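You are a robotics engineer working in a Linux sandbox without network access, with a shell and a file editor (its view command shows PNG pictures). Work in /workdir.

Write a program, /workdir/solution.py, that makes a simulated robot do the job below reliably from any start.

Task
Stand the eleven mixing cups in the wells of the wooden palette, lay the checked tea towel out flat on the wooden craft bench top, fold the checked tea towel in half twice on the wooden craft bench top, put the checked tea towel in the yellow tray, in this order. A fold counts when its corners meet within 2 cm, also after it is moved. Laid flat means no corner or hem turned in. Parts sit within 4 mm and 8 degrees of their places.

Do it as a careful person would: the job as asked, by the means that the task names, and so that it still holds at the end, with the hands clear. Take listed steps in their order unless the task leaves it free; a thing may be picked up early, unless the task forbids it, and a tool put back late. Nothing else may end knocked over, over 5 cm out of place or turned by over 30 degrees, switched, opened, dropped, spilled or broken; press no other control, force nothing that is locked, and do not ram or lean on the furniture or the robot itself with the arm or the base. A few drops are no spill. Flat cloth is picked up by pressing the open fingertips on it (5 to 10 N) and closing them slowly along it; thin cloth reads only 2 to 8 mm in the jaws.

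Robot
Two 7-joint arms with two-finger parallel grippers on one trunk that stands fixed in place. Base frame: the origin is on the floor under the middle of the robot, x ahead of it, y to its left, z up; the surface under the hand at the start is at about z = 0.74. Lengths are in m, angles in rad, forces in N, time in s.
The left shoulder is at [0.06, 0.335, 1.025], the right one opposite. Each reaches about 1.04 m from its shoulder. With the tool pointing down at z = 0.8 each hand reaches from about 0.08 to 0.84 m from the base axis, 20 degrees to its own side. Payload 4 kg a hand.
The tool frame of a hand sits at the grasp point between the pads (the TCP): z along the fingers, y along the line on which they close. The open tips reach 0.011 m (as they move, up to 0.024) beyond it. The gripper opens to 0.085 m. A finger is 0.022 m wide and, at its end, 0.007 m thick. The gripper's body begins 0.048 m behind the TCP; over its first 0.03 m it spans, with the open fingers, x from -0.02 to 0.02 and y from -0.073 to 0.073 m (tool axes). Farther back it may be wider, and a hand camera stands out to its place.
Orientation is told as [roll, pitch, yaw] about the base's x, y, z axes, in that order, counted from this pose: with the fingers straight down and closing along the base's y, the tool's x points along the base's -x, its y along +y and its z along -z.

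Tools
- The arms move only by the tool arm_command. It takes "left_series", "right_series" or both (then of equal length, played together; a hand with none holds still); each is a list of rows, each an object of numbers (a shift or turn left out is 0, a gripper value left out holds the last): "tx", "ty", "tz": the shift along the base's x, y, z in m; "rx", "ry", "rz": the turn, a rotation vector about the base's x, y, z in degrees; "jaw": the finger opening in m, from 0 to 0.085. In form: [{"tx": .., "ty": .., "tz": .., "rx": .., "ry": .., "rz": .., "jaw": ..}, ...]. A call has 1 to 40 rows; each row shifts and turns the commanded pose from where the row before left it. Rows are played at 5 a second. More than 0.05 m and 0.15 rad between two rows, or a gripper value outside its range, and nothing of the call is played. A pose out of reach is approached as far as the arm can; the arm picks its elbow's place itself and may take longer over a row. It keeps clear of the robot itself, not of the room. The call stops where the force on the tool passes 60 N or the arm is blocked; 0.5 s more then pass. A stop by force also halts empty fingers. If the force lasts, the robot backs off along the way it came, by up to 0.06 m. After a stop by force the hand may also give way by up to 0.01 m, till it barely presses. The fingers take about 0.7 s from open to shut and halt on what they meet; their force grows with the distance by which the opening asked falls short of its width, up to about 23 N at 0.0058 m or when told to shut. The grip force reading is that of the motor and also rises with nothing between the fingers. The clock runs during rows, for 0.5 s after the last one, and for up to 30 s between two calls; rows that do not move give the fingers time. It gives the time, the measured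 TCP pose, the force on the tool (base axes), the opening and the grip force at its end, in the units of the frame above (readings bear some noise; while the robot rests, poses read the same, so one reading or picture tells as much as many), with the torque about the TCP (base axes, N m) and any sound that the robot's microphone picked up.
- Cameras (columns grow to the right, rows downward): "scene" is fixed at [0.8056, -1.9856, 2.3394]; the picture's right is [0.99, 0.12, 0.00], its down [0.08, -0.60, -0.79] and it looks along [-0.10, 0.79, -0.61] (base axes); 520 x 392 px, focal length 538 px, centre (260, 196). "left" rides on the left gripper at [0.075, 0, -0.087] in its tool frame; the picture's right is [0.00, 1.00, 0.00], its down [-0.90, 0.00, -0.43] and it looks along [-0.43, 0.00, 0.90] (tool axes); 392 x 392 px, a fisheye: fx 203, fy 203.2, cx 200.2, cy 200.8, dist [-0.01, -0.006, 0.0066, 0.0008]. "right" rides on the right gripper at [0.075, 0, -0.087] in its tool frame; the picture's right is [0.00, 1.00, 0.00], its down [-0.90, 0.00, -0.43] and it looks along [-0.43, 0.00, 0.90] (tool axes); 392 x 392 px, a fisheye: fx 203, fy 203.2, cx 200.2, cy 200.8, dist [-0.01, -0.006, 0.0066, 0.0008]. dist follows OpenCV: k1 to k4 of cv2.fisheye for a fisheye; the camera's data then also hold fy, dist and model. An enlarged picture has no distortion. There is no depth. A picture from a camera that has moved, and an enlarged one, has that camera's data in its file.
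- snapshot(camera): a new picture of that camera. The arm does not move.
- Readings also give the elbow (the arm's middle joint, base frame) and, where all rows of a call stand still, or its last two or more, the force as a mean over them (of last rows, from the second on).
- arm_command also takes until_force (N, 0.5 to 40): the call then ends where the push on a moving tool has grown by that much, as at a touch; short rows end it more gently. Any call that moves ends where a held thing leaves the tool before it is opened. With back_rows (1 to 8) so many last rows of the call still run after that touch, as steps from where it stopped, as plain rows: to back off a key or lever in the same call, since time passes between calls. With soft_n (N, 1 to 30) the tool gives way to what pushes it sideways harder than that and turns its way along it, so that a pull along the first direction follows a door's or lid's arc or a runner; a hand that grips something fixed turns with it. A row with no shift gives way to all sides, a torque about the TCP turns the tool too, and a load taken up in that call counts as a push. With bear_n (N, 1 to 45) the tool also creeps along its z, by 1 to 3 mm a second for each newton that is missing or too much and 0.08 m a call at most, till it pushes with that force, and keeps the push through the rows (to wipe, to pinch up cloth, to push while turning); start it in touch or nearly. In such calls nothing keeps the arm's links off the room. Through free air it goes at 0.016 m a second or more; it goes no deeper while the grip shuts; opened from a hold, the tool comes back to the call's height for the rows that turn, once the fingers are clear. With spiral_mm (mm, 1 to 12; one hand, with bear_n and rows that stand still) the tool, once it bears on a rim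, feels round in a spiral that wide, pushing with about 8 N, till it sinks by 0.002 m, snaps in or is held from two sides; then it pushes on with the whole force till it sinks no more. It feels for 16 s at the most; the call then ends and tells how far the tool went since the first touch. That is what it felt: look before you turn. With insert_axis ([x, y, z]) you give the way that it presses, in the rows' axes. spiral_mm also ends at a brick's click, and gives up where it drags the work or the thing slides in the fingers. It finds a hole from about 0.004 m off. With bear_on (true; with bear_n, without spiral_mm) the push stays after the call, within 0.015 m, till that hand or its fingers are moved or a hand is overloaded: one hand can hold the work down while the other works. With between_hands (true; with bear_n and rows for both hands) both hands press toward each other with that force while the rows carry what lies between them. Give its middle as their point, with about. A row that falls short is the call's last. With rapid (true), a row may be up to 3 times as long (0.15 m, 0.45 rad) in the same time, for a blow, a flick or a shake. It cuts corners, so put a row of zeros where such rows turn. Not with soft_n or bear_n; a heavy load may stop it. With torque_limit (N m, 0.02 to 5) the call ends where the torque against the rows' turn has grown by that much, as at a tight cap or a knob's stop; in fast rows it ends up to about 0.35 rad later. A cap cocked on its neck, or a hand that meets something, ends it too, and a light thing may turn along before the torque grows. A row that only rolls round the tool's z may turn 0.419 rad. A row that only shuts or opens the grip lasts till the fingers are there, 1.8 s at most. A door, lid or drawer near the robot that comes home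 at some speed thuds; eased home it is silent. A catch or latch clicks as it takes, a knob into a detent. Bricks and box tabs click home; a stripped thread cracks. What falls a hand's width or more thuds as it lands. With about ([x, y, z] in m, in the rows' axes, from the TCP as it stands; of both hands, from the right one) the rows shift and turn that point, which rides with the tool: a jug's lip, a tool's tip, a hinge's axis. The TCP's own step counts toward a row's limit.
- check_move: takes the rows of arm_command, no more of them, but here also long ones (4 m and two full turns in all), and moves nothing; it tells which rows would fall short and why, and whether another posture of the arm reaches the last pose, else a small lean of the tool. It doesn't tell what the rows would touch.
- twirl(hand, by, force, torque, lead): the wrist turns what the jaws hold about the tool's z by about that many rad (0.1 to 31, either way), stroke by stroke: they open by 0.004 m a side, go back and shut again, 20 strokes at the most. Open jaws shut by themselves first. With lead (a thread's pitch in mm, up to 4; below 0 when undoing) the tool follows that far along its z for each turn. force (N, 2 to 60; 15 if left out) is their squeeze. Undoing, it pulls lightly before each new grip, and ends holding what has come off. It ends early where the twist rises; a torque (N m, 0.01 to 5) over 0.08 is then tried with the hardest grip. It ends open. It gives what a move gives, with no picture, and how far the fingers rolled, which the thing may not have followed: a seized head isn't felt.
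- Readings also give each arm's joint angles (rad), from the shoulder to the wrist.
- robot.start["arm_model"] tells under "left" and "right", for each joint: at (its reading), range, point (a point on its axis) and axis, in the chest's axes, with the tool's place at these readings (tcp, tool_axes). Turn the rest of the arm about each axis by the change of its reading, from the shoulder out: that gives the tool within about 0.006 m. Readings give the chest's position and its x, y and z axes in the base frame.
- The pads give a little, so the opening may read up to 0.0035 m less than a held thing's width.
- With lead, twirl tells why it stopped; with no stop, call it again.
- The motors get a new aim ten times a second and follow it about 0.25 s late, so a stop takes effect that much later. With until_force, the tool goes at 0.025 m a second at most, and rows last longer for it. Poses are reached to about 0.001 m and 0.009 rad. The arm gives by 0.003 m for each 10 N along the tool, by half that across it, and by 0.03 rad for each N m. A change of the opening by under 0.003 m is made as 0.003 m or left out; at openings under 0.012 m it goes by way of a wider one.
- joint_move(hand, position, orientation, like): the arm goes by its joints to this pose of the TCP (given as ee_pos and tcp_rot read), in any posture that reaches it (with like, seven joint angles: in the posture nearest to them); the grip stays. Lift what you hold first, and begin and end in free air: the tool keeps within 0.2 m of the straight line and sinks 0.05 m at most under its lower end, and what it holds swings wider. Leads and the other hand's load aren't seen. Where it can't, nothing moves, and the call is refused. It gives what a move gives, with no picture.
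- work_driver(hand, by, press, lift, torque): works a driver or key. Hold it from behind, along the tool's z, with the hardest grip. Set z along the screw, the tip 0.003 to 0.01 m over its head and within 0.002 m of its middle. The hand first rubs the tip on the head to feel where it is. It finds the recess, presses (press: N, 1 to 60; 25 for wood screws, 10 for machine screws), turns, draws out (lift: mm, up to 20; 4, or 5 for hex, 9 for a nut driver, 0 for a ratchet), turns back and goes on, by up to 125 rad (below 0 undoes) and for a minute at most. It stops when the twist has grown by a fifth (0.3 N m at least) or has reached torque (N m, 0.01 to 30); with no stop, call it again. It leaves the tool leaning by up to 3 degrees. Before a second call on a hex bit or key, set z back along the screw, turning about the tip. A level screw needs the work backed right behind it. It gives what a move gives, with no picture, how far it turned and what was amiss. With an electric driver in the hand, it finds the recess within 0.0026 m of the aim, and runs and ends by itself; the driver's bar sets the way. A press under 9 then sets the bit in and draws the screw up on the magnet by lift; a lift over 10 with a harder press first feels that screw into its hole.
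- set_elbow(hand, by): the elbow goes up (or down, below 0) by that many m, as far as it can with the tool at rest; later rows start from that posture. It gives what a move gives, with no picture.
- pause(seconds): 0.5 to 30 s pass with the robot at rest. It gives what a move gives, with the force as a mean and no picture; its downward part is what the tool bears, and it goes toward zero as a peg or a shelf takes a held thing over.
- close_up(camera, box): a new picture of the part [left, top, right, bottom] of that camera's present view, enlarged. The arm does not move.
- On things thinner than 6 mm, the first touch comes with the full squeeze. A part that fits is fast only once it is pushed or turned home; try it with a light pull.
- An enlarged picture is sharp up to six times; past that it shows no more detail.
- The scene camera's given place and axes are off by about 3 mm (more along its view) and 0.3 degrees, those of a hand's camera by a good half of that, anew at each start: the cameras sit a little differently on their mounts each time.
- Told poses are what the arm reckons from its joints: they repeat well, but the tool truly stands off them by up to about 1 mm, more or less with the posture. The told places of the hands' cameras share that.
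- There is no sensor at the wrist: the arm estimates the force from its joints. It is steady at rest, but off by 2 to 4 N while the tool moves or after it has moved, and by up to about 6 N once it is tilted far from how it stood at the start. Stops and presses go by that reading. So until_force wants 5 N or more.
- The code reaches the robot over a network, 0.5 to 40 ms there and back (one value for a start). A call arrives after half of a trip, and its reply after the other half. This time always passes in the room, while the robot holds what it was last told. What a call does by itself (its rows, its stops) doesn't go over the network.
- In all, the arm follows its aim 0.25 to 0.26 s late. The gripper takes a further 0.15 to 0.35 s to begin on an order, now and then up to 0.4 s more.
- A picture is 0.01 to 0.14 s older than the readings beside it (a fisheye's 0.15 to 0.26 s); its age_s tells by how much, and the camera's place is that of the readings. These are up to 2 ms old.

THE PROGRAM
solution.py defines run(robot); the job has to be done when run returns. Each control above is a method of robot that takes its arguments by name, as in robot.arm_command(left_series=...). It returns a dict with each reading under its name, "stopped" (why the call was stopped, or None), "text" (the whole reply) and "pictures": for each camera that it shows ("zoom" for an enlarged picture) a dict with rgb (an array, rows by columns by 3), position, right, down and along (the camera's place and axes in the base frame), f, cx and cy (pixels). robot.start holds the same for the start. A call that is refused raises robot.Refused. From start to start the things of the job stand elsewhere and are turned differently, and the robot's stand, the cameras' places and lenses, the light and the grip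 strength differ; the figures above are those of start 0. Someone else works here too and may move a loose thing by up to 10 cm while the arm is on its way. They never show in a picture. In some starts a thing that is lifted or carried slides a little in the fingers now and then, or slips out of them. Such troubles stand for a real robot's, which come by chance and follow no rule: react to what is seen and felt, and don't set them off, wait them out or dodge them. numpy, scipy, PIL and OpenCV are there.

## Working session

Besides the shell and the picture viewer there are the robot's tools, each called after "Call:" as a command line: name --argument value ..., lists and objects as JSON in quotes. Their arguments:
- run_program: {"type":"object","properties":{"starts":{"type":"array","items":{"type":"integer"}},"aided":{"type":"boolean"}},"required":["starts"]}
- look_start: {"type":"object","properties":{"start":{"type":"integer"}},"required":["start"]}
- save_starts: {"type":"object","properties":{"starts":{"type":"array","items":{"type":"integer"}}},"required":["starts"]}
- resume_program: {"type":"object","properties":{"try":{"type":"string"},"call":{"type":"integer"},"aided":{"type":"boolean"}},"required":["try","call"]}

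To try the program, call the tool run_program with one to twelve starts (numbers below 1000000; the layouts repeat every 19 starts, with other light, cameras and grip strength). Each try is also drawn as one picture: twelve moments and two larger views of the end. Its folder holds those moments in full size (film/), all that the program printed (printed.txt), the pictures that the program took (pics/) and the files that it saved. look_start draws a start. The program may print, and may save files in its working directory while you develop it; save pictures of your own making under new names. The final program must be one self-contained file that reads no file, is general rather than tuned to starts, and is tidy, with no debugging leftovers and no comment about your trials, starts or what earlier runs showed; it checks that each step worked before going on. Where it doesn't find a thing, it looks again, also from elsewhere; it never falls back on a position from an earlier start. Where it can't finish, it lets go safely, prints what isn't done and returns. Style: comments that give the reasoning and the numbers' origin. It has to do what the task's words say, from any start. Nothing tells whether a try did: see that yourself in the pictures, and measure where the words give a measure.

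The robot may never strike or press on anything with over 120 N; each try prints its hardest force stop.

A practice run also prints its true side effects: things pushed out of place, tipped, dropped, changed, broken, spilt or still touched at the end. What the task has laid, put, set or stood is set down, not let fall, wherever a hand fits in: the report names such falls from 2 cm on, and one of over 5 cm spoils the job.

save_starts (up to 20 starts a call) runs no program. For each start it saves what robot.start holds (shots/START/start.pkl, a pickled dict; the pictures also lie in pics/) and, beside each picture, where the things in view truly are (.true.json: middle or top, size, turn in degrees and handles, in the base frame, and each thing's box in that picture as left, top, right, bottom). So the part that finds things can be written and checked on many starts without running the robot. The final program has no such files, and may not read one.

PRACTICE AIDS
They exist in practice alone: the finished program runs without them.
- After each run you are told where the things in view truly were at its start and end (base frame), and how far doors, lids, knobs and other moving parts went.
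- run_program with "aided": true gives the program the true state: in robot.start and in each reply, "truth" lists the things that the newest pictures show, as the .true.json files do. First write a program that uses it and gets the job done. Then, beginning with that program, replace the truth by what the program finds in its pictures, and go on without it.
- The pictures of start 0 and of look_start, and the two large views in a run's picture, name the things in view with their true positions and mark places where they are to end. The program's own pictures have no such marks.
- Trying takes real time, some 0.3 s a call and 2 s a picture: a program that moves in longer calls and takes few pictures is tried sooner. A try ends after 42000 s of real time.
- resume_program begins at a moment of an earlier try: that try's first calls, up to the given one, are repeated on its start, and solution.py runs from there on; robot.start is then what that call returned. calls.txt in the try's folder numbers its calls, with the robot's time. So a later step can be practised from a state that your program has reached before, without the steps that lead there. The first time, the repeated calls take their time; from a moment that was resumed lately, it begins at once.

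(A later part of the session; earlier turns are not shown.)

```bash
cd /workdir; cat src/p6*
```

```text
# ----------------------------------------------------------------------------------------
# Seeing the towel
#
# It measures 8 x 6 checks. A pink stripe runs along two sides of every check, and stripes
# are red where they cross. So one corner has a stripe along both its hems, the opposite
# one along neither, and the other two along one hem each.
# ----------------------------------------------------------------------------------------

CHECK, STRIPE = 0.0488, 0.0145
TOWEL_LENGTH, TOWEL_WIDTH = 8 * CHECK, 6 * CHECK
TOWEL_DIAGONAL = np.hypot(TOWEL_LENGTH, TOWEL_WIDTH)
LAYER = 0.002
CLOTH_Z = BENCH_Z + LAYER
# The pattern's misfit is 0.06 to 0.13 at a flat corner and up to 0.2 at a wavy one. Where a
# fold only looks like a corner, it is 0.22 or more.
REAL_MISFIT = 0.21


def stripe_at(distance):
    """1 on a stripe and 0 off it, at this distance from a striped hem; blurred like a picture."""
    off_middle = np.abs(wrap(distance - STRIPE / 2, period=CHECK))
    return np.clip(0.5 + (STRIPE / 2 - off_middle) / 0.004, 0.0, 1.0)


@dataclass
class Corner:
    """A point that juts out of the towel's outline."""
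    point: np.ndarray
    hems: np.ndarray  # unit vectors along its two sides
    stripes: tuple    # for each, 1 if it sets out across a stripe, and -1 if across white
    misfit: float     # how unlike a real, flat corner it looks

    @property
    def real(self):
        return self.misfit < REAL_MISFIT

    @property
    def inward(self):
        return unit(self.hems.sum(axis=0))

    def facing(self, point):
        """The same corner, with that hem first which leads towards a point."""
        order = 1 if (self.hems[0] - self.hems[1]) @ (point - self.point) > 0 else -1
        return Corner(self.point, self.hems[::order], self.stripes[::order], self.misfit)


@dataclass
class Hem:
    """A stretch of hem by which the towel can be lifted."""
    ends: tuple  # as corners that face each other; the first one is real
    length: float

    @property
    def flat(self):
        return self.ends[1].real


class TowelView(TopView):
    """A top view with the towel picked out."""

    def __init__(self, pictures, low, high, edge_x, z=CLOTH_Z):
        super().__init__(pictures, low, high, z, 0.001)
        usable = self.seen & (self.xy[..., 0] > edge_x)
        usable &= self.brightness > np.median(self.brightness[usable]) - 0.95  # no grippers
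        # Wood is no more red than yellow; the squares are by 0.8, or by 0.5 when blurred.
        squares = opened(usable & (self.redness - self.yellowness > 0.35), 2)
        if self.area(squares) < STRIPE ** 2:
            raise OutOfSight("the towel is not in sight")
        # The cloth next to the red squares shows what its colours are in this light.
        beside = usable & (cv2.dilate(squares.astype(np.uint8), disc(12)) > 0)
        beside &= ~squares
        cloth_level = np.percentile(self.yellowness[beside], 35)
        paleness = np.clip((cloth_level + 0.16 - self.yellowness) / 0.12, 0.0, 1.0)
        pale = usable & (paleness > 0.5)
        pale &= self.redness > np.percentile(self.redness[beside & pale], 15) - 0.17  # not green
        pale = opened(pale | squares, 2)
        self.cloth = ndimage.binary_fill_holes(largest_part(closed(pale, 2), squares))
        self.bare = usable & (paleness < 0.5)
        self.cover = cv2.GaussianBlur(np.float32(~self.bare | self.cloth), (0, 0), 1.5)
        # 0 for white, 1 for pink and 2 for red: the number of stripes at each place.
        white = np.percentile(self.redness[self.cloth], 25)
        self.stripes = np.interp(self.redness - white, [0.0, 0.165, 0.8], [0, 1, 2])
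        self.edge = self.outline(self.cloth)
        self.centre = self.xy[self.cloth].mean(axis=0)
        self.cut_off = self.sample(ndimage.distance_transform_edt(self.seen), self.edge) < 6

    @cached_property
    def corners(self):
        """The sharp points of the outline, those most like a real corner first."""
        edge = ndimage.gaussian_filter1d(self.edge, 2.0, axis=0, mode="wrap")
        ahead, behind = np.roll(edge, -18, axis=0) - edge, np.roll(edge, 18, axis=0) - edge
        angles = np.degrees(np.arctan2(cross(ahead.T, behind.T), (ahead * behind).sum(axis=1)))
        angles %= 360
        sharpest = angles == ndimage.minimum_filter1d(angles, 25, mode="wrap")
        sharpest &= ~self.cut_off
        found = [self.match_corner(edge[i], bearing(ahead[i]), bearing(ahead[i]) + angles[i])
                 for i in np.flatnonzero(sharpest & (angles < max(135, angles.min() + 15)))]
        if not found:
            raise OutOfSight("no tip of the towel shows")
        return sorted(found, key=lambda corner: corner.misfit)

    def shortfall(self, point):
        """How near the outline comes to a point."""
        return np.linalg.norm(self.edge - point, axis=1).min()

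    def match_pattern(self, guess, u, v, depth, phase=0.0):
        """Fit a patch of the pattern, and any bare bench beside it, near a guess. Its points
        lie u and v along the guess's hems, and `depth` inside the cloth's edge."""
        on_cloth, by_hem = depth > 0.002, (depth < 0.01) & (u + v < 0.045) & (depth.min() < 0)
        cover = np.clip(0.5 + depth[by_hem] / 0.004, 0.0, 1.0)
        pattern = stripe_at(guess.stripes[0] * (u + phase)) + stripe_at(guess.stripes[1] * v)

        def placed(fit):
            hems = direction([bearing(hem) for hem in guess.hems] + fit[2:4]).T
            return guess.point + fit[:2], hems

        def misfits(fit):
            point, hems = placed(fit)
            xy = point + (np.stack([u, v], axis=1) * (1 + fit[4:])) @ hems
            return np.concatenate([
                (self.sample(self.stripes, xy) - pattern)[on_cloth] / np.sqrt(on_cloth.sum()),
                (self.sample(self.cover, xy[by_hem]) - cover) / np.sqrt(2 * by_hem.sum() + 1),
                # Cloth shears and wrinkles a little, but hardly stretches.
                [0.4 * hems[0] @ hems[1], *fit[4:]]])

        best = least_squares(misfits, np.zeros(6), x_scale=[0.002, 0.002, 4, 4, 0.05, 0.05],
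                             max_nfev=20, ftol=1e-3)
        return Corner(*placed(best.x), guess.stripes, float(np.linalg.norm(best.fun)))

    def match_corner(self, point, first, second):
        """The kind of corner that best fits a point of the outline whose sides run at these
        bearings."""
        u, v = np.mgrid[-0.009:0.075:0.003, -0.009:0.075:0.003]
        u, v = u[u + v < 0.105], v[u + v < 0.105]
        square = direction((first + second) / 2 + np.array([-45, 45])).T
        corner = min((self.match_pattern(Corner(point, square, stripes, 0), u, v, np.minimum(u, v))
                      for stripes in itertools.product((1, -1), repeat=2)),
                     key=lambda match: match.misfit)
        # The pattern fits a corner whose very tip is turned in, but the outline stops short.
        corner.misfit += 15 * max(self.shortfall(corner.point) - 0.005, 0)
        if not corner.real:
            corner.point, corner.hems = point, direction([first, second]).T
        return corner

    def follow_hem(self, corner):
        """Follow a real corner's first hem, half a check at a time, as far as the pattern fits,
        and yield the stretches that end beside the bare bench. If nothing lies across the hem,
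        the one to the crumpled tip at its other end comes last."""
        u, v = (grid.ravel() for grid in np.mgrid[-0.058:-0.003:0.003, 0.003:0.058:0.003])
        length, stride = 1.5 * CHECK, CHECK / 2
        end = replace(corner, point=corner.point + length * corner.hems[0])
        while length < TOWEL_LENGTH - stride / 2:
            guess = replace(end, point=end.point + stride * end.hems[0])
            match = self.match_pattern(guess, u, v, v, length + stride)
            if match.misfit > 0.3 or np.linalg.norm(match.point - guess.point) > 0.008:
                break
            end, length = match, length + stride
            beside, within = [[-0.005, -0.01], [-0.03, -0.01]], [[-0.006, 0.006]]
            if end.real and self.is_bare(end.point + beside @ end.hems) \
                    and not self.is_bare(end.point + within @ end.hems):
                yield Hem((corner, replace(end, hems=end.hems * [[-1], [1]])), length)
        for tip in self.corners:
            chord = tip.point - corner.point
            distance = np.linalg.norm(chord)
            if not tip.real and length < distance < TOWEL_LENGTH + 0.02 \
                    and chord @ corner.hems[0] > distance * np.cos(np.radians(14)):
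                beside = np.linspace(corner.point, tip.point, 10) - 0.02 * corner.hems[1]
                if length > 0.6 * distance or self.is_bare(beside):
                    yield Hem((corner, tip), distance)

    @cached_property
    def box(self):
        return Rectangle.around(self.edge)

    def square_corner(self, *signs):
        """Where two sides meet if the towel lies square to the base; the signs of x and y tell
        which corner. The sides are taken 3 cm from it, because its tip may be round."""
        inner = max(self.box.corners, key=lambda corner: corner @ signs) - 0.03 * np.array(signs)
        offsets = (self.edge - inner) * signs
        bands = [self.edge[(offsets[:, axis] > 0) & (np.abs(offsets[:, 1 - axis]) < 0.012), axis]
                 for axis in (0, 1)]
        if min(map(len, bands)) < 10:
            raise OutOfSight("a corner of the towel does not show")
        return np.array([np.median(band) for band in bands])

    @cached_property
    def outer_corners(self):
        """The corners nearest to those of the box: near right, far right, far left, near left."""
        points = sorted(self.box.corners, key=lambda point: bearing(point - self.box.centre))
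        return [min(self.corners, key=lambda corner, point=point: np.linalg.norm(corner.point - point))
                for point in points]

    @property
    def share(self):
        """How much of the towel's area it covers."""
        return self.area(self.cloth) / (TOWEL_LENGTH * TOWEL_WIDTH)

    @property
    def is_open(self):
        """Whether no more than a small corner can be turned in."""
        return bool(self.share > 0.97)

    def is_bare(self, points):
        return self.sample(self.cover, points).mean() < 0.25

    def is_whole(self, hem):
        end = hem.ends[1]
        return hem.flat and self.is_bare(end.point + [[-0.01, 0.01], [-0.01, 0.03]] @ end.hems)

    @cached_property
    def hems(self):
        """The best first: a whole hem, else the longest; a crumpled end counts against it."""
        def merit(hem):
            quality = 1 + 2 * self.is_whole(hem) - sum(end.misfit for end in hem.ends)
            return hem.length + CHECK * hem.flat * quality

        found = [hem for corner in self.corners if corner.real for along in corner.hems
                 for hem in self.follow_hem(corner.facing(corner.point + along))]
        return sorted(found, key=merit, reverse=True)


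@dataclass
class TopLayer:
    """The uppermost layer of the flat or folded towel. A place on it is counted from one of its
    corners, along the long hem and along the short one."""
    view: TowelView
    axes: np.ndarray
    stripes: np.ndarray  # as those of a corner
    size: np.ndarray

    @classmethod
    def of_flat(cls, view):
        corner = min(view.outer_corners, key=lambda corner: corner.misfit)
        axes = view.box.axes * np.sign(view.box.axes @ (view.centre - corner.point))[:, None]
        stripes = corner.facing(corner.point + axes[0]).stripes
        return cls(view, axes, np.array(stripes), np.array([TOWEL_LENGTH, TOWEL_WIDTH]))

    def seen_in(self, view):
        """The same layer in a new view, with its corner at the far right."""
        left = view.box.leftward[0]
        return replace(self, view=view, axes=np.array([direction(bearing(left) + 90), left]))

    def find(self, place):
        """Where a place lies, by the phase of the stripes in the check around it. The outline
        alone would be misled by wrinkles, and by lower layers that stick out."""
        view = self.view
        guess = view.centre + (place - self.size / 2) @ self.axes
        local = (view.xy[view.cloth] - guess) @ self.axes.T
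        weights = view.stripes[view.cloth] * (np.abs(local).max(axis=1) < CHECK / 2)
        wave = weights @ np.exp(2j * np.pi * (local + place - self.stripes * STRIPE / 2) / CHECK)
        return guess + np.angle(wave) / (2 * np.pi) * CHECK @ self.axes

    def outline(self):
        """That of all layers, as places on this one."""
        places = np.array(list(itertools.product(
            *(np.linspace(0.04, side - 0.04, round(side / CHECK)) for side in self.size))))
        points = at_height([self.find(place) for place in places], 1)
        return at_height(self.view.edge, 1) @ np.linalg.lstsq(points, places, rcond=None)[0]

    def least_gap(self):
        """How near the four corners of the once folded towel can come in the second fold, whose
        inner layer gains 8 mm. A lower layer that lies askew or is longer shows in the outline."""
        u, v = self.outline().T
        by_hem = (u > 0.005) & (u < 0.04)
        sides = [np.median(v[by_hem & (side * (v - TOWEL_WIDTH / 2) > 0)]) for side in (-1, 1)]
        leftward = TOWEL_WIDTH - sum(sides)
        longer = max(-np.median(u[(np.abs(v - across) < 0.02) & (u < 0.1)])
                     for across in (0.035, TOWEL_WIDTH - 0.035))
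        log('  strip longer', round(longer * 1000, 1), 'leftward', round(leftward * 1000, 1))  # DEV
        return np.hypot(longer, max(abs(leftward), abs(leftward + 0.008)))

    def corner_gap(self):
        """How far apart the four corners of the twice folded towel lie. A longer layer shows in
        the outline. The lowest one may be shorter and hidden, but its corner is the mirror
        image of the top one in the second fold."""
        u, v = self.outline().T
        # A corner ends 1 to 2 mm short of where its hems would meet.
        top, longest = 0.0015 + np.array([(0, 0), (u[v < 0.04].min(), v[u < 0.04].min())])
        on_fold = (v > 0.75 * self.size[1]) & (u > 0.015) & (u < 0.15)
        slope, width = np.polyfit(u[on_fold], v[on_fold], 1)
        mirrored = -slope * TOWEL_WIDTH, 2 * width - TOWEL_WIDTH + 0.01  # the loop takes up 1 cm
        lowest = np.clip(mirrored, longest, (max(u.max() - self.size[0], longest[0]), np.inf))
        log('  layers', (np.array([top, longest, lowest]) * 1000).round().tolist())  # DEV
        return max(np.linalg.norm(a - b) for a, b in itertools.combinations((top, longest, lowest), 2))

    def fills_its_size(self):
        """Layers that miss each other by 2 cm make the towel 1 cm larger if they lie in line,
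        and widen the box around it if they lie askew."""
        view = self.view
        sides = np.sqrt(12 * np.linalg.eigvalsh(np.cov(view.xy[view.cloth].T)))  # of a rectangle
        body, box = sides - sorted(self.size), np.sort(view.box.size) - sorted(self.size)
        dev_gap(view, body, box)  # DEV
        return np.abs(body).max() < 0.009 and box.max() < 0.017
```

```bash
cd /workdir; cat src/p7*
```

```text
# ----------------------------------------------------------------------------------------
# Handling the towel
# ----------------------------------------------------------------------------------------

PINCH_FORCE = 9       # the upper end of the 5 to 10 N that flat cloth wants
PLEAT_OPENING = 0.04  # a narrower pinch raises too little cloth, a wider one bunches it
CORNER_INSET = 0.035  # a corner pinched within 2.5 cm of its point may stay creased for good
LEAST_SPAN = 0.21     # at 0.185 m the two cameras touch
LEAST_CLEARANCE = 0.015
HEM_FLAP = 0.052      # from the hem to the inner finger; the outer one is just on the cloth


@dataclass
class Lane:
    """The free strip of bench between the board and the tray."""
    edge_x: float
    right_y: float
    tray: Rectangle

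    @property
    def left_y(self):
        return self.tray.corners[:, 1].min()

    @property
    def middle(self):
        return np.array([self.place(TOWEL_LENGTH)[0], (self.right_y + self.left_y) / 2])

    def place(self, depth):
        """Where the flat towel's centre belongs if it measures `depth` along x: clear of the
        bench's edge and the robot, within reach of upright hands, and next to the board."""
        spare = (TOWEL_LENGTH - depth) / 4
        return np.array([max(self.edge_x + 0.025, 0.36) + spare + depth / 2,
                         self.right_y + 0.04 + TOWEL_LENGTH / 2])

    def has_room(self, point):
        """Whether a finger can come down here, on the bench or in the tray."""
        in_lane = self.right_y + 0.01 < point[1] < self.left_y + 0.1 and point[0] > self.edge_x + 0.008
        from_tray = self.tray.outside(point)
        return from_tray < -0.018 or (in_lane and from_tray > 0.015)


@dataclass
class Grip:
    """Where a hand pinches up a pleat."""
    hand: str
    point: np.ndarray
    along: np.ndarray   # the pleat's direction; the cloth hangs straight if it faces the other hand
    inward: np.ndarray  # from the hem into the cloth; zero where there is no hem to go by
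    opening: float
    flap: float = 0.0   # the cloth between the hem and the inner finger
    heading: float = None  # if the hand is to keep it; else it turns to face the other hand
    lean: int = 0       # towards the heading, as far as the reach allows
    top: float = 0.0    # how high the cloth may be piled there
    travel: tuple = (0.0, 0.0)  # how far it is to slide, for which it needs reach too

    @classmethod
    def on_hem(cls, hand, hem_point, along, cloth_point, opening, flap):
        """One finger behind the other as seen from the hem."""
        inward = np.sign(cross(along, cloth_point - hem_point)) * direction(bearing(along) + 90)
        return cls(hand, hem_point + (flap - opening / 2) * inward, along, inward, opening, flap)

    @classmethod
    def on_tip(cls, hand, tip, inward, depth=0.055, opening=0.055):
        """Crosswise, this far in from a tip. Wide open, it takes hold of any number of layers."""
        return cls(hand, tip.point + depth * inward, inward, np.zeros(2), opening, top=0.1 * depth)

    @classmethod
    def on_corner(cls, hand, corner, inset):
        if not corner.real:
            return cls.on_tip(hand, corner, corner.inward, 0.05)
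        along, across = corner.hems
        return cls.on_hem(hand, corner.point + inset * along, along, corner.point + across,
                          PLEAT_OPENING, HEM_FLAP)

    def fingers(self):
        """Where the two open tips come down."""
        out = (self.opening + FINGER_THICKNESS) / 2 * direction(bearing(self.along) + 90)
        return self.point + [out, -out]

    def headings(self):
        """The heading for pinching, and the one that turns the pleat to the other hand. The
        camera goes on the inner side unless the wrist's range of 175 degrees forbids it."""
        if self.heading is not None:
            return self.heading, self.heading
        for flip in (0, 180):
            facing = (flip - 90) * SIDE[self.hand]
            heading = wrap(bearing(self.along) + flip, facing)
            if abs(heading - azimuth(self.hand, self.point)) < 155:
                break
        return heading, facing

    def pose(self, height):
        """With the open tips this high over the bench. Both tips must press alike, so the hand
        may lean only about the line on which they close."""
        heading = self.headings()[0]
        for lean in sorted(range(-30, 35, 5), key=lambda lean: abs(lean - self.lean)):
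            z = BENCH_Z + height + FINGER_WIDTH / 2 * abs(direction(lean)[1])
            pose = tool_pose(at_height(self.point, z), heading, lean, offset=(0, 0, tip_length(self.opening)))
            if in_reach(self.hand, pose) and in_reach(self.hand, shifted(pose, *self.travel)):
                return pose
        raise Trouble(f"the {self.hand} hand cannot pinch at {np.round(self.point, 2)}")


class Ridge:
    """A pleat right across the towel, which both hands move as one piece and lay along a way."""

    def __init__(self, grips, way):
        self.grips, self.way = grips, way
        self.middle = (grips[0].point + grips[1].point) / 2
        # It turns square to the way; in doubt so that the left hand comes to the left.
        angle = wrap(bearing(grips[0].point - grips[1].point), 90)
        self.turn = wrap(bearing(way) + 90, 90 + 0.7 * (angle - 90), 180) - angle

    def pose(self, grip, middle, height, tilt=0.0, turned=1.0):
        """At a station: the middle between the fingertips, their height, how far the crest is
        tilted forwards, and how much of the turn is made."""
        turn = Rotation.from_euler("z", turned * self.turn, degrees=True)
        roll = Rotation.from_rotvec(tilt * np.cross(UP, at_height(self.way, 0)), degrees=True)
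        axes = (roll * turn).as_matrix() @ tool_axes(tool_pose(np.zeros(3), grip.heading, grip.lean))
        corner = FINGER_WIDTH / 2 * abs(axes[2, 0])
        tip = at_height(middle, BENCH_Z + height + corner) + turn.apply(at_height(grip.point - self.middle, 0))
        return pose_of(tip - axes @ SHUT_TIP, axes, grip.heading + turned * self.turn)

    def paths(self, stations):
        return {grip.hand: [self.pose(grip, *station) for station in stations] for grip in self.grips}

    def can_follow(self, stations):
        """The last joint ends at 175 degrees, and it must spin where the wrist is nearly straight."""
        for station in stations:
            poses = {grip.hand: self.pose(grip, *station) for grip in self.grips}
            bends, twists = np.transpose([wrist_angles(hand, pose) for hand, pose in poses.items()])
            if bends.min() < 10 or np.abs(twists).max() > 155 or clearance(poses) < LEAST_CLEARANCE \
                    or not all(in_reach(hand, pose) for hand, pose in poses.items()):
                return False
        return True


class ClothHands:
    """What the hands can do with the towel."""

    def __init__(self, eyes, lane):
        self.eyes, self.arms, self.lane = eyes, eyes.arms, lane
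        self.held = {}
        self.track = lane.middle[1]  # the y between the hands while they hold the towel spread
        self.drawn = None  # the way in which it was drawn out, if one hand put it down last

    def rest(self, hand):
        self.arms.move({hand: resting_pose(hand, -90 * SIDE[hand])}, rapid=True)

    def look(self, spot=None, height=0.43, z=CLOTH_Z):
        """A sharp top view of the whole towel, which is searched for if it is not at the spot.
        The right camera is the calibrated one, but only the left one gets over the tray."""
        lane = self.lane
        search = [lane.middle, lane.tray.centre, lane.middle - [0, 0.3], lane.middle + [0.2, 0]]
        spot = search.pop(0) if spot is None else spot
        for centred in (False, True):
            view = None
            while view is None:
                hand = "left" if spot[1] > lane.left_y - 0.05 else "right"
                hand = OTHER[hand] if hand in self.held else hand
                poses = {hand: viewing_pose(hand, spot, height, -90 * SIDE[hand])}
                if not self.held:
                    poses[OTHER[hand]] = resting_pose(OTHER[hand], 90 * SIDE[hand])
                self.arms.move(poses, jaw=JAW_MAX, rapid=True)
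                pictures = [self.eyes.snapshot(hand)]
                try:
                    view = TowelView(pictures, (lane.edge_x - 0.02, spot[1] - 0.4),
                                     (1.0, spot[1] + 0.4), lane.edge_x)
                except OutOfSight:
                    if self.held or not search:
                        raise
                    spot = search.pop(0)
            low, high = view.edge.min(axis=0) - 0.025, view.edge.max(axis=0) + 0.025
            if self.held or centred or not view.cut_off.any():
                break
            spot = (low + high + view.edge[view.cut_off].mean(axis=0)) / 3
        pictures += self.eyes.tiles(hand, low, high, z)
        view = TowelView(pictures, low, high, lane.edge_x, z)
        dev_towel(view, pictures, lane)  # DEV
        return view

    def can_pinch(self, grips, onward=None):
        """Whether the hands can take these grips, and go on along paths."""
        try:
            paths = {grip.hand: [grip.pose(0.09), grip.pose(0.0)] for grip in grips}
        except Trouble:
            return False
        poses = {hand: self.arms.aim[hand] for hand in self.held}
        poses.update({hand: path[-1] for hand, path in paths.items()})
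        if len(poses) == 2 and clearance(poses) < LEAST_CLEARANCE:
            return False
        for hand, path in (onward or {}).items():
            paths[hand] += path
        fingers = np.vstack([grip.fingers() for grip in grips])
        return all(map(self.lane.has_room, fingers)) and self.arms.can_move(paths)

    def approach(self, grips):
        self.arms.move({grip.hand: grip.pose(0.09) for grip in grips}, rapid=True,
                       jaw={grip.hand: grip.opening for grip in grips})
        self.arms.move({grip.hand: [grip.pose(grip.top + height) for height in (0.025, 0.012, 0.005)]
                        for grip in grips})

    def slide(self, grips, *shifts):
        """Press the open tips on the cloth and slide it: it clings to them better than to the
        bench. Each of the shifts holds one vector for each grip, counted from its start."""
        self.approach(grips)
        hands = [grip.hand for grip in grips]
        self.arms.set_jaws(hands, *[grips[0].opening] * 3, bear_n=6)
        self.arms.move({hand: [shifted(self.arms.aim[hand], *shift) for shift in path]
                        for hand, *path in zip(hands, *shifts)}, step=0.015, bear_n=6)
        log('slid', [self.arms.force(h) for h in hands])  # DEV
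        self.arms.shift(hands, z=0.08)

    def press_tip(self, corner):
        """Stroke the shut fingers outwards over a corner whose tip stands up, and press it down."""
        hand = "left" if corner.point[1] > self.lane.middle[1] else "right"
        grip = Grip(hand, corner.point + 0.032 * corner.inward, direction(bearing(corner.inward) + 90),
                    np.zeros(2), 0.0, travel=-0.024 * corner.inward)
        log('== press', corner.point)  # DEV
        self.rest(OTHER[hand])
        if self.can_pinch([grip]):
            self.approach([grip])
            self.arms.shift([hand], *grip.travel, step=0.006)
            self.arms.set_jaws([hand], 0, 0, 0, bear_n=6)
            log('pressed', self.arms.force(hand), self.tip(hand))  # DEV
            self.arms.shift([hand], z=0.08)

    def pinch(self, grips):
        """Press the open tips on the cloth and shut them slowly. At a hem the hand moves inward
        as they shut, so that the inner finger stands still and pins the towel where it lies."""
        arms = self.arms
        self.approach(grips)
        steps = round(max(grip.opening for grip in grips) / 0.005)
        pressing = 6 + round(max(grip.top for grip in grips) / 0.003)  # it creeps 3 mm a row
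        series = {}
        for grip in grips:
            widths = np.linspace(grip.opening, 0, steps + 1)[1:]
            # A row without any shift would wait a second for the fingers.
            shift = at_height(grip.inward * grip.opening / 2 / steps, -0.0001)
            closing = [dict(zip(ROW_KEYS, shift.tolist()), jaw=width) for width in widths.tolist()]
            series[f"{grip.hand}_series"] = [{"jaw": grip.opening}] * pressing + closing + [{"jaw": 0}] * 3
        stopped = arms.call("arm_command", **series, bear_n=PINCH_FORCE)["stopped"]
        for grip in grips:
            arms.resync(grip.hand)
            self.held[grip.hand] = grip
        log('pinched', [(g.hand, g.point, arms.opening(g.hand), arms.force(g.hand), arms.aim[g.hand][2]) for g in grips])  # DEV
        if stopped:
            self.let_go(grip.hand for grip in grips)
            raise Slipped(stopped)
        self.check_hold(0.0013)
        arms.shift([grip.hand for grip in grips], z=0.02, step=0.011)
        log('  lifted', [arms.opening(g.hand) for g in grips])  # DEV
        self.check_hold(0.0013)
        self.drawn = np.zeros(2)

    def check_hold(self, least=0.0005, hands=None):
        """Two layers keep the jaws 1.5 mm or more apart; empty, they read 0."""
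        for hand in hands or self.held:
            if self.arms.opening(hand) < least:
                raise Slipped(f"the {hand} hand holds no cloth")

    def let_go(self, hands):
        hands = list(hands)
        self.arms.set_jaws(hands, 0.055)
        for hand in hands:
            self.held.pop(hand, None)
        self.arms.shift(hands, z=0.08, step=0.025)

    def holding_pose(self, hand, xy, height):
        return reaching_pose(hand, at_height(xy, BENCH_Z + height), self.held[hand].headings()[1], SHUT_TIP)

    def side_by_side(self, span, *stations):
        """Paths of both hands, a span apart, through stations given as (x, height)."""
        return {hand: [self.holding_pose(hand, (x, self.track + SIDE[hand] * span / 2), height)
                       for x, height in stations] for hand in HANDS}

    def plan_ridge(self, ends, opening, way, stations):
        """How to hold a ridge at its two ends: with the hands as upright as they can be if they
        are to take it through the stations without touching each other."""
        for leans in sorted(itertools.product(range(0, 40, 10), repeat=2), key=np.linalg.norm):
            for order, flips in itertools.product((1, -1), itertools.product((1, -1), repeat=2)):
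                grips = []
                for hand, point, lean, flip in zip(HANDS, ends[::order], leans, flips):
                    along = flip * unit(np.mean(ends, axis=0) - point)
                    heading = wrap(bearing(along), azimuth(hand, point))
                    grips.append(Grip(hand, point, along, np.zeros(2), opening, heading=heading, lean=flip * lean))
                ridge = Ridge(grips, way)
                if ridge.can_follow([(ridge.middle, 0, 0, 0), *stations]) \
                        and self.can_pinch(grips, ridge.paths(stations)):
                    log('  ridge', [(g.hand, g.point, round(g.heading), g.lean) for g in grips])  # DEV
                    return ridge
        raise Trouble("the two hands find no room on the towel")

    def clamp(self, ridge, stations):
        """Take a fold by its faces. The stations lead from above it down to the bench in front
        of it, on till it lies between the fingers, and on while they shut."""
        arms, opening = self.arms, ridge.grips[0].opening
        arms.move(ridge.paths(stations[:1]), jaw=opening, rapid=True)
        arms.move(ridge.paths(stations[1:-2]), step=0.008)
        hand_shot(arms, 'left', 'in', (110, 150, 290, 330)); log_towel('in')  # DEV
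        for station, width in zip(stations[-2:], (0.6 * opening, 0.2 * opening)):
            arms.move(ridge.paths([station]), jaw=width)
        arms.set_jaws(HANDS, 0, 0)
        self.held = {grip.hand: grip for grip in ridge.grips}
        hand_shot(arms, 'left', 'shut', (110, 150, 290, 330)); log('clamped', [(arms.opening(h), arms.force(h)) for h in HANDS]); log_towel('shut')  # DEV
        self.check_hold(0.0013)

    def carry(self, ridge, stations):
        self.arms.move(ridge.paths(stations), step=0.02)
        log('  tips', [self.tip(h) for h in self.held], [self.arms.opening(h) for h in self.held]); log_towel('carried')  # DEV
        self.check_hold()

    def leave(self, ridge):
        """Open the jaws a little and draw them off forwards, so that the ridge tips over that way."""
        self.arms.set_jaws(HANDS, 0.03)
        self.held.clear()
        self.arms.move({hand: [shifted(self.arms.aim[hand], *ahead * ridge.way, up)
                               for ahead, up in ((0.04, 0.025), (0.06, 0.09))] for hand in HANDS}, step=0.015)

    def tip(self, hand):
        pose = self.arms.pose(hand)
        return pose[:3] + tool_axes(pose) @ SHUT_TIP

    def span(self):
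        return np.linalg.norm(self.tip("left") - self.tip("right"))

    def diagonal(self, hand):
        """The far and the near end of a hand's longest way across the lane."""
        side, y = SIDE[hand], self.lane.middle[1]
        return np.array([[0.74, y - 0.13 * side], [max(self.lane.edge_x + 0.03, 0.33), y + 0.22 * side]])

    def trail(self, hand):
        """Let the towel hang from one hand, so that a corner is lowest, and draw it across the
        lane on a shallow slope: friction rolls that corner out flat. Returns the way drawn."""
        start, end = self.diagonal(hand)
        clear = TOWEL_DIAGONAL + 0.01
        self.arms.move({hand: [self.holding_pose(hand, self.lane.middle, 0.3),
                               self.holding_pose(hand, start, clear)]})
        log_towel('hang')  # DEV
        self.arms.move({hand: [self.holding_pose(hand, start, clear - 0.06),
                               self.holding_pose(hand, (start + end) / 2, 0.28),
                               self.holding_pose(hand, end, 0.13)]}, step=0.035)
        self.check_hold()
        return start, end

    def put_down(self, hand):
        """Draw the towel out on the bench at its full length, and let go."""
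        far, near = self.diagonal(hand)
        self.arms.move({hand: [self.holding_pose(hand, near, 0.34),
                               self.holding_pose(hand, far + 0.1 * (near - far), 0.03)]})
        self.let_go([hand])
        self.drawn = unit(far - near)

    def hang(self, way, span):
        """Lift the towel clear with both hands, at the place from which it will be laid. The
        hands swing into line about their middle, so that they keep their distance."""
        middle = self.lane.middle[0]
        top = (middle - 0.24 if way > 0 else middle + 0.27, TOWEL_LENGTH)
        paths = self.side_by_side(span, (middle, 0.25), top)
        halfway = {hand: (self.arms.aim[hand] + paths[hand][0]) / 2 for hand in HANDS}
        apart = (halfway["left"] - halfway["right"])[:3]
        for hand in HANDS:
            paths[hand].insert(0, shifted(halfway[hand], *SIDE[hand] * (span * unit(apart) - apart) / 2))
        self.arms.move(paths)
        self.check_hold()

    def stretch(self, way):
        """Hang the towel and draw it taut; returns a span at which it is just slack again."""
        self.hang(way, max(self.span() - 0.015, LEAST_SPAN))
        more = (TOWEL_DIAGONAL - self.span()) / 2
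        self.arms.move({hand: self.holding_pose(hand, self.tip(hand)[:2] + [0, SIDE[hand] * more], TOWEL_LENGTH)
                        for hand in HANDS}, step=0.005, until_force=6)
        log('  stretched', self.span(), self.arms.force('left'), self.arms.force('right')); log_towel()  # DEV
        self.check_hold()
        return max(self.span() - 0.012, LEAST_SPAN)

    def draw_over_edge(self, span, depth):
        """Let the lower hem hang 4 cm below the bench top and draw it up over the near edge,
        which catches and opens a tip that is tucked under too tightly to roll out."""
        edge, low = self.lane.edge_x, depth - HEM_FLAP - 0.045
        out = (edge - 0.028, low + 0.07)
        drawing = self.side_by_side(span, out, (out[0], low), (edge + 0.035, low), (edge + 0.15, low + 0.01))
        if self.arms.can_move(drawing):
            log('== edge')  # DEV
            self.arms.move(self.side_by_side(span, out), step=0.02)
            self.check_hold()
            self.arms.move(drawing, step=0.01)

    def lay(self, way, span, depth, end):
        """Lay down the towel, which hangs `depth` low, while the hands move to x = `end`: away
        from the robot (way 1) or towards it (way -1)."""
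        start, _, z = self.tip("left")
        if all(grip.flap for grip in self.held.values()):  # going back a little spreads the flap
            last = [(end + way * 0.02, 0.028), (end + way * 0.01, 0.012), (end - way * 0.008, 0.004)]
        else:  # a corner may dangle under a hand, and is not to be creased
            last = [(end - way * 0.03, 0.03), (end, 0.018)]
        self.arms.move(self.side_by_side(span, (start, min(depth - 0.02, z - BENCH_Z)), *last), step=0.03)
        log_towel('laid')  # DEV
        self.check_hold()
        self.let_go(HANDS)
```

```bash
cd /workdir; python3 dev/folds.py 074; cat dev/folds.py; cat dev/pics.py
```

```text
703  348 -90  hang L( -2   5 -2) R(-16  -8  0) | low-top L( -2   1 -1) R( -8  -8 -2) longer 0.2 leftward 2.9
          packet  394 gap  15 est 10.7  1st( -2  -4  7) 2nd( -7 -13  4) 4th( -7  -6  0)  [0.0027, 0.0024] 
          tray    439 gap  18 est 13.2  1st(  0   8  5) 2nd( -9  -7  4) 4th( -2   1 -2) 0.04 
703  801 1 [- hang L( -2 -20  1) R(-21 -20 -10) | low-top L( -4 -15 -2) R( -5 -23 -7) 
703  857 1 [  hang L(-11  -7  2) R(-10 -13 -8) | low-top L( -5  -4 -4) R(  0 -15 -12) longer -2.7 leftward 7.4
          packet  902 gap  37 est 19.0  1st( -7  -9 -6) 2nd(-17 -32 -9) 4th( -3 -11 -9)  [0.0027, 0.0024] 
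704  516 90 [ hang L(-30  -5 -2) R(-47   3 -6) | low-top L(-10  -1 -11) R( -8  -2 -2) longer -0.6 leftward 5.3
          packet  562 gap  24 est 18.4  1st(  3  -4 16) 2nd(  0 -21  0) 4th( -7  -4 -2)  [0.0029, 0.0024] 
704  694 -90  hang L(  5 -12  2) R( 15   0  1) | low-top L(  6 -10 -3) R(  6   2  1) longer 1.0 leftward -2.2
          packet  740 gap  14 est 11.0  1st( -3  -8  7) 2nd( -1  -8  8) 4th(  4   2  1)  [0.0029, 0.0024] 
          tray    785 gap  16 est  9.1  1st( -6  -7 12) 2nd(  0   1  6) 4th(  3   1  1) 0.03 
704 1087 90 [ hang L(-24 -31 -13) R(-49 -29 17) | low-top L(  6 -24 -5) R(-27 -27 -7) 
704 1222 -89  hang L(-29 -25 -12) R( -7 -13  0) | low-top L(-10 -32 -7) R(-12 -18 -7) longer -1.6 leftward 16.5
705  455 0 [- hang L( -1   7 -4) R( -5   9  1) | low-top L( -5   9  0) R( -2   4 -2) longer -1.7 leftward -2.2
          packet  500 gap  18 est 11.5  1st( -9  -9  4) 2nd( -9 -11  2) 4th( -1   5 -1)  [0.0024, 0.0024] 
          tray    545 gap  13 est  3.3  1st( -1  -1  4) 2nd( -8  -6  3) 4th( -2   4 -2) 0.03 
706  644 -90  hang L( 22 -12  5) R( 51 -22  3) | low-top L(  7 -16 -1) R( 34 -42  0) longer -1.5 leftward -13.4
          packet  691 gap  53 est 22.2  1st( 32 -34  9) 2nd( 30 -42 10) 4th( 35 -39  0)  [0.0029, 0.0024] ['  !! check_move  left hand would fall short: row 5 (row 5: t', 'TROUBLE the corners of the folded towel do not meet']
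706 1015 -90  hang L(-11  10 -5) R(-50  28  5) | low-top L( -4  12 -1) R(-20  19 -8) longer 0.6 leftward -6.3
          packet 1061 gap  27 est 12.0  1st( -8   1 10) 2nd( -9   1  8) 4th(-17  20 -6)  [0.0029, 0.0024] 
          tray   1106 gap  13 est  9.2  1st(  0   9  9) 2nd( -6   1 10) 4th( -3   5 -2) 0.03 
707  425 3 [1 hang L(-24   0 -7) R(-34  10 -6) | low-top L( -6   2 -11) R( -5   3 -3) longer -0.7 leftward -2.4
          packet  471 gap  12 est  8.1  1st( -8   5  7) 2nd( -5   0  2) 4th( -5   1 -1)  [0.0027, 0.002] ['  !! arm_command stopped in row 1 (left hand): the held thin', 'TROUBLE stopped in row 1 (left hand): the held thing left th', 'TROUBLE the corners of the folded towel do not meet']
          tray    507 gap  28 est 23.5  1st(  0  28  5) 2nd(  2  23  1) 4th( -5   1 -1) 0.04 
707 953 no strip ['TROUBLE the two hands find no room on the towel']
707 978 no strip ['TROUBLE the two hands find no room on the towel']
707 989 no strip ['TROUBLE the two hands find no room on the towel']
707 1000 no strip ['TROUBLE the two hands find no room on the towel']
707 1011 no strip ['TROUBLE the two hands find no room on the towel']
707 1022 no strip ['TROUBLE the two hands find no room on the towel']
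707 1033 no strip ['TROUBLE the two hands find no room on the towel']
707 1044 no strip ['TROUBLE the two hands find no room on the towel']
707 1055 no strip ['TROUBLE the two hands find no room on the towel']
708  363 89 [ hang L(-21  -4  1) R(-33  -8  1) | low-top L(-10   2 -4) R(-16  -5 -13) longer -0.1 leftward 3.7
          packet  409 gap  85 est 28.7  1st(-17  58  9) 2nd(-41  67 13) 4th(-15 -10 -12)  [0.0023, 0.0023] 
708  548 -90  hang L( 14 -14  6) R( 17 -28 -4) | low-top L(  8 -17 -5) R( 18 -30  0) 
708  747 -89  hang L(-11 -10  5) R( 25  -6 -4) | low-top L(  1 -16 -5) R( 24 -19  0) longer -1.1 leftward -10.9
          packet  793 gap  34 est 18.7  1st( 13 -28 14) 2nd( 10 -23 14) 4th( 26 -16  2)  [0.0029, 0.0023] 
709  403 -3 [ hang L(  8  -7  2) R(  9  -9  0) | low-top L(  9  -8 -1) R(  7  -6  2) longer 0.3 leftward -9.0
          packet  449 gap  24 est 25.5  1st( -8 -20  2) 2nd(-12 -19  4) 4th(  7  -5  2)  [0.0024, 0.0021] 
710  491 -89  hang L( -7  -1 -2) R( -6   1  1) | low-top L(-11   3 -1) R(-12   2 -1) longer 0.0 leftward -5.6
          packet  537 gap  15 est 21.2  1st(-11  -4  9) 2nd(-10  -9  1) 4th(-12   2 -1)  [0.0025, 0.002] 
710  623 90 [ hang L(-20  -4 -5) R(-27 -13 11) | low-top L( -2  -2 -9) R(-20  -9  2) longer 0.5 leftward 9.9
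          packet  669 gap  29 est 22.9  1st(  5   1  7) 2nd( -6 -25  0) 4th(-20 -10  0)  [0.0025, 0.0025] 
710  810 -89  hang L(-11  23 -4) R(  6  14 -6) | low-top L(-17  28 -4) R( -3  19  0) 
710  869 -3 [ hang L( -8  14 -3) R(-24  14 -3) | low-top L( -6  15 -3) R( -4  11 -1) longer -3.4 leftward -9.7
          packet  915 gap  13 est 16.3  1st( -6  -1  6) 2nd( -7  -4  2) 4th( -6   9 -1)  [0.0027, 0.002] 
          tray    960 gap  11 est 15.8  1st( -3  -1  5) 2nd( -5  -3  1) 4th( -8   7 -1) 0.04 
711  369 90 [ hang L(-10  -3  1) R(-25  11 -4) | low-top L(-10   2 -2) R( -7   5 -2) longer 1.2 leftward -2.3
          packet  415 gap  19 est 29.2  1st( -3  -6  2) 2nd(  0 -14 -3) 4th( -6   4 -3)  [0.0022, 0.0019] 
711  854 2 [- hang L(-17  -7 -1) R(-20  -8 -2) | low-top L( -6  -3 -1) R( -9 -11 -12) longer 1.1 leftward 4.4
          packet  900 gap  19 est 14.4  1st( -1  -6  3) 2nd( -3 -19 -2) 4th(-10  -9 -8)  [0.0022, 0.0019] 
          tray    945 gap  17 est 15.5  1st(  0   4 -1) 2nd(  0 -13 -3) 4th( -3  -6 -11) 0.03 
712  419 -90  hang L(-35   9  0) R(-15   6 -5) | low-top L(-14  13 -13) R( -5  10 -1) longer -0.4 leftward -10.0
          packet  466 gap  17 est 18.7  1st(-12  -1 10) 2nd( -4   1  1) 4th( -6  10 -2)  [0.0027, 0.0023] ['  !! check_move  left hand would fall short: row 5 (row 5: t', 'TROUBLE the corners of the folded towel do not meet']
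712  627 -90  hang L(-22   2 -6) R( -5  -7 -3) | low-top L( -9   8 -15) R( -7  -2  0) longer 0.7 leftward -2.8
          packet  673 gap  25 est 24.7  1st(-14 -17  9) 2nd( -9 -23  0) 4th( -6  -3  0)  [0.0027, 0.0023] 
712 1031 -90  hang L(-40 -11 -1) R(-25   3 -5) | low-top L(-15 -16 -14) R( -2  -3  0) longer -0.1 leftward 5.5
          packet 1077 gap  34 est 24.8  1st( -6 -13 15) 2nd(-15 -30  1) 4th( -7  -6  0)  [0.003, 0.0023] 
713  395 -90  hang L( -6 -12  1) R(  6  -9  1) | low-top L( 12 -13 -5) R(  6 -11  0) longer -0.2 leftward -17.4
          packet  440 gap  13 est  9.0  1st(  7  -6  3) 2nd(  2  -9  3) 4th(  5 -12  1)  [0.0028, 0.0024] 
          tray    485 gap  15 est 11.0  1st( 10  11  2) 2nd( 10   9  4) 4th(  8  -4  1) 0.04 
713  676 1 [- hang L( -7  11  0) R( -2  12 -3) | low-top L(-10  11 -2) R( -6   9 -1) longer -0.3 leftward -9.3
          packet  721 gap  17 est 15.4  1st(-10  -6  4) 2nd( -6  -6  0) 4th( -6   9 -2)  [0.0028, 0.0024] 
          tray    766 gap   9 est  5.3  1st( -7   2  5) 2nd( -5   2  2) 4th( -6   3 -1) 0.03 
713 1099 -89  hang L(-13   2 -1) R(  1   8  0) | low-top L(-10   3 -3) R( -6   5  0) longer 1.1 leftward -4.4
          packet 1144 gap  15 est 14.3  1st( -6  -4 10) 2nd( -5 -10  1) 4th( -7   5 -1)  [0.0028, 0.0024] 
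          tray   1189 gap  22 est 16.8  1st(  5  16  6) 2nd( -3  -4  2) 4th( -6   2 -1) 0.04 
714  411 1 [- hang L( -4   1 -4) R(-19   2 -9) | low-top L( -4   2 -1) R( -1   0 -13) longer -0.6 leftward 0.7
          packet  457 gap  14 est  8.9  1st(  0  -9  1) 2nd( -4 -13 -2) 4th( -3   0 -2)  [0.0029, 0.0025] 
          tray    502 gap  16 est 13.4  1st(  2   8  4) 2nd( -4  -7  3) 4th( -2   0 -2) 0.04 
# table of every fold attempt: true corner offsets after fold 1, fold 2, carry
import sys,glob,re,ast,numpy as np
run=sys.argv[1]; A=[]
for d in sorted(glob.glob(f'/workdir/runs/{run}_start*')):
    L=open(d+'/log.txt').read().replace('array','').splitlines(); C=None; a=None; tags={}
    for l in L:
        m=re.match(r'\[(\d+) (\d+)s (\d+)r\] (.*)',l)
        if not m: continue
        n,t,s=int(m[1]),int(m[2]),m[4]
        q=re.search(r'TRUE (\w*) (\[\[.*\]\])',s)
        if q:
            C=np.array(ast.literal_eval(q[2]))*1000
            if a is not None and q[1]: a.setdefault('T'+q[1],[]).append(C)
            if a is not None and a.get('wait'): a[a.pop('wait')]=C
        if '== fold 1' in s: a=dict(start=d[-3:],dir=d,call=n,t=t,flat=C,f1=s,res=[],notes=[]); A.append(a)
        if a is None: continue
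        if 'FLAT' in s or '== unravel' in s or '== by hem' in s or '== smooth' in s: a=None; continue
        if s.startswith('RESULT ['): a['res'].append((n,C,s))
        if 'RESULT est' in s: a.setdefault('est',[]).append(float(s.split()[-1]))
        if 'strip longer' in s: a['strip']=s
        if s.strip().startswith('corners ['): a['wait']='gripped'; a['op']=s
        if s.strip().startswith('over ['): a['wait']='over'; a['ov']=s
        if 'TROUBLE' in s or '!!' in s: a['notes'].append(s[:60])
        if 'VARIANT depth3' in s: a['depth']=s.split()[-1]
        if s.strip().startswith('ridge') and 'ridge' not in a: a['ridge']=s
def order(C):
    """indices: top-left, low-left, top-right, low-right from the hanging/strip state"""
    i=np.argsort(-C[:,1]); l,r=i[:2],i[2:]
    return l,r
if __name__=='__main__':
  for a in A:
    if not a['res']: print(a['start'],a['call'],'no strip',a['notes'][:1]); continue
    C=a['res'][0][1]; l,r=order(C); H=a['Tcarried'][0]
    # the far one while hanging is on top
    tl,bl=l[np.argsort(-C[l,2]-0.01*H[l,0])]; tr=[k for k in r if abs(k-tl) in(1,3)][0]; br=[k for k in r if k!=tr][0]; a['idx']=tl,bl,tr,br
    f=lambda v:'(%3d %3d %2d)'%tuple(v)
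    s=f"{a['start']} {a['call']:4d} {a['f1'][10:14]} hang L{f(H[bl]-H[tl])} R{f(H[br]-H[tr])} | low-top L{f(C[bl]-C[tl])} R{f(C[br]-C[tr])} {a.get('strip','')[8:]}"
    print(s)
    P=[x for x in a['res'] if 'share 0.2' in x[2] or 'share 0.3' in x[2]]
    if P:
        for tag,k in(('   packet',0),('   tray  ',2)):
            if len(P)>k:
                C=P[k][1]; D=np.linalg.norm(C[:,None]-C,axis=-1).max(); o=C[tr]
                print(f"       {tag} {P[k][0]:4d} gap {D:3.0f} est {a['est'][k]:4.1f}  1st{f(C[bl]-o)} 2nd{f(C[tl]-o)} 4th{f(C[br]-o)}",a.get('depth','') if k else a.get('op','')[9:],a['notes'] if not k and len(a['notes'])>1 else '')
# python3 dev/pics.py RUN scale start:call[-call] ...   -> view/m.jpg
import sys,glob,re,os
run,scale=sys.argv[1:3]; F=[]
for a in sys.argv[3:]:
    s,c=a.split(':'); lo,hi=(list(map(int,c.split('-')))*2)[:2]
    F+=[f for f in sorted(glob.glob(f'/workdir/runs/{run}_start{s}/v*.jpg')) if lo<=int(re.findall(r'_(\d+)\.jpg',f)[0])<=hi]
os.system(f'python3 /workdir/dev/flow.py {scale} '+' '.join(F))
```

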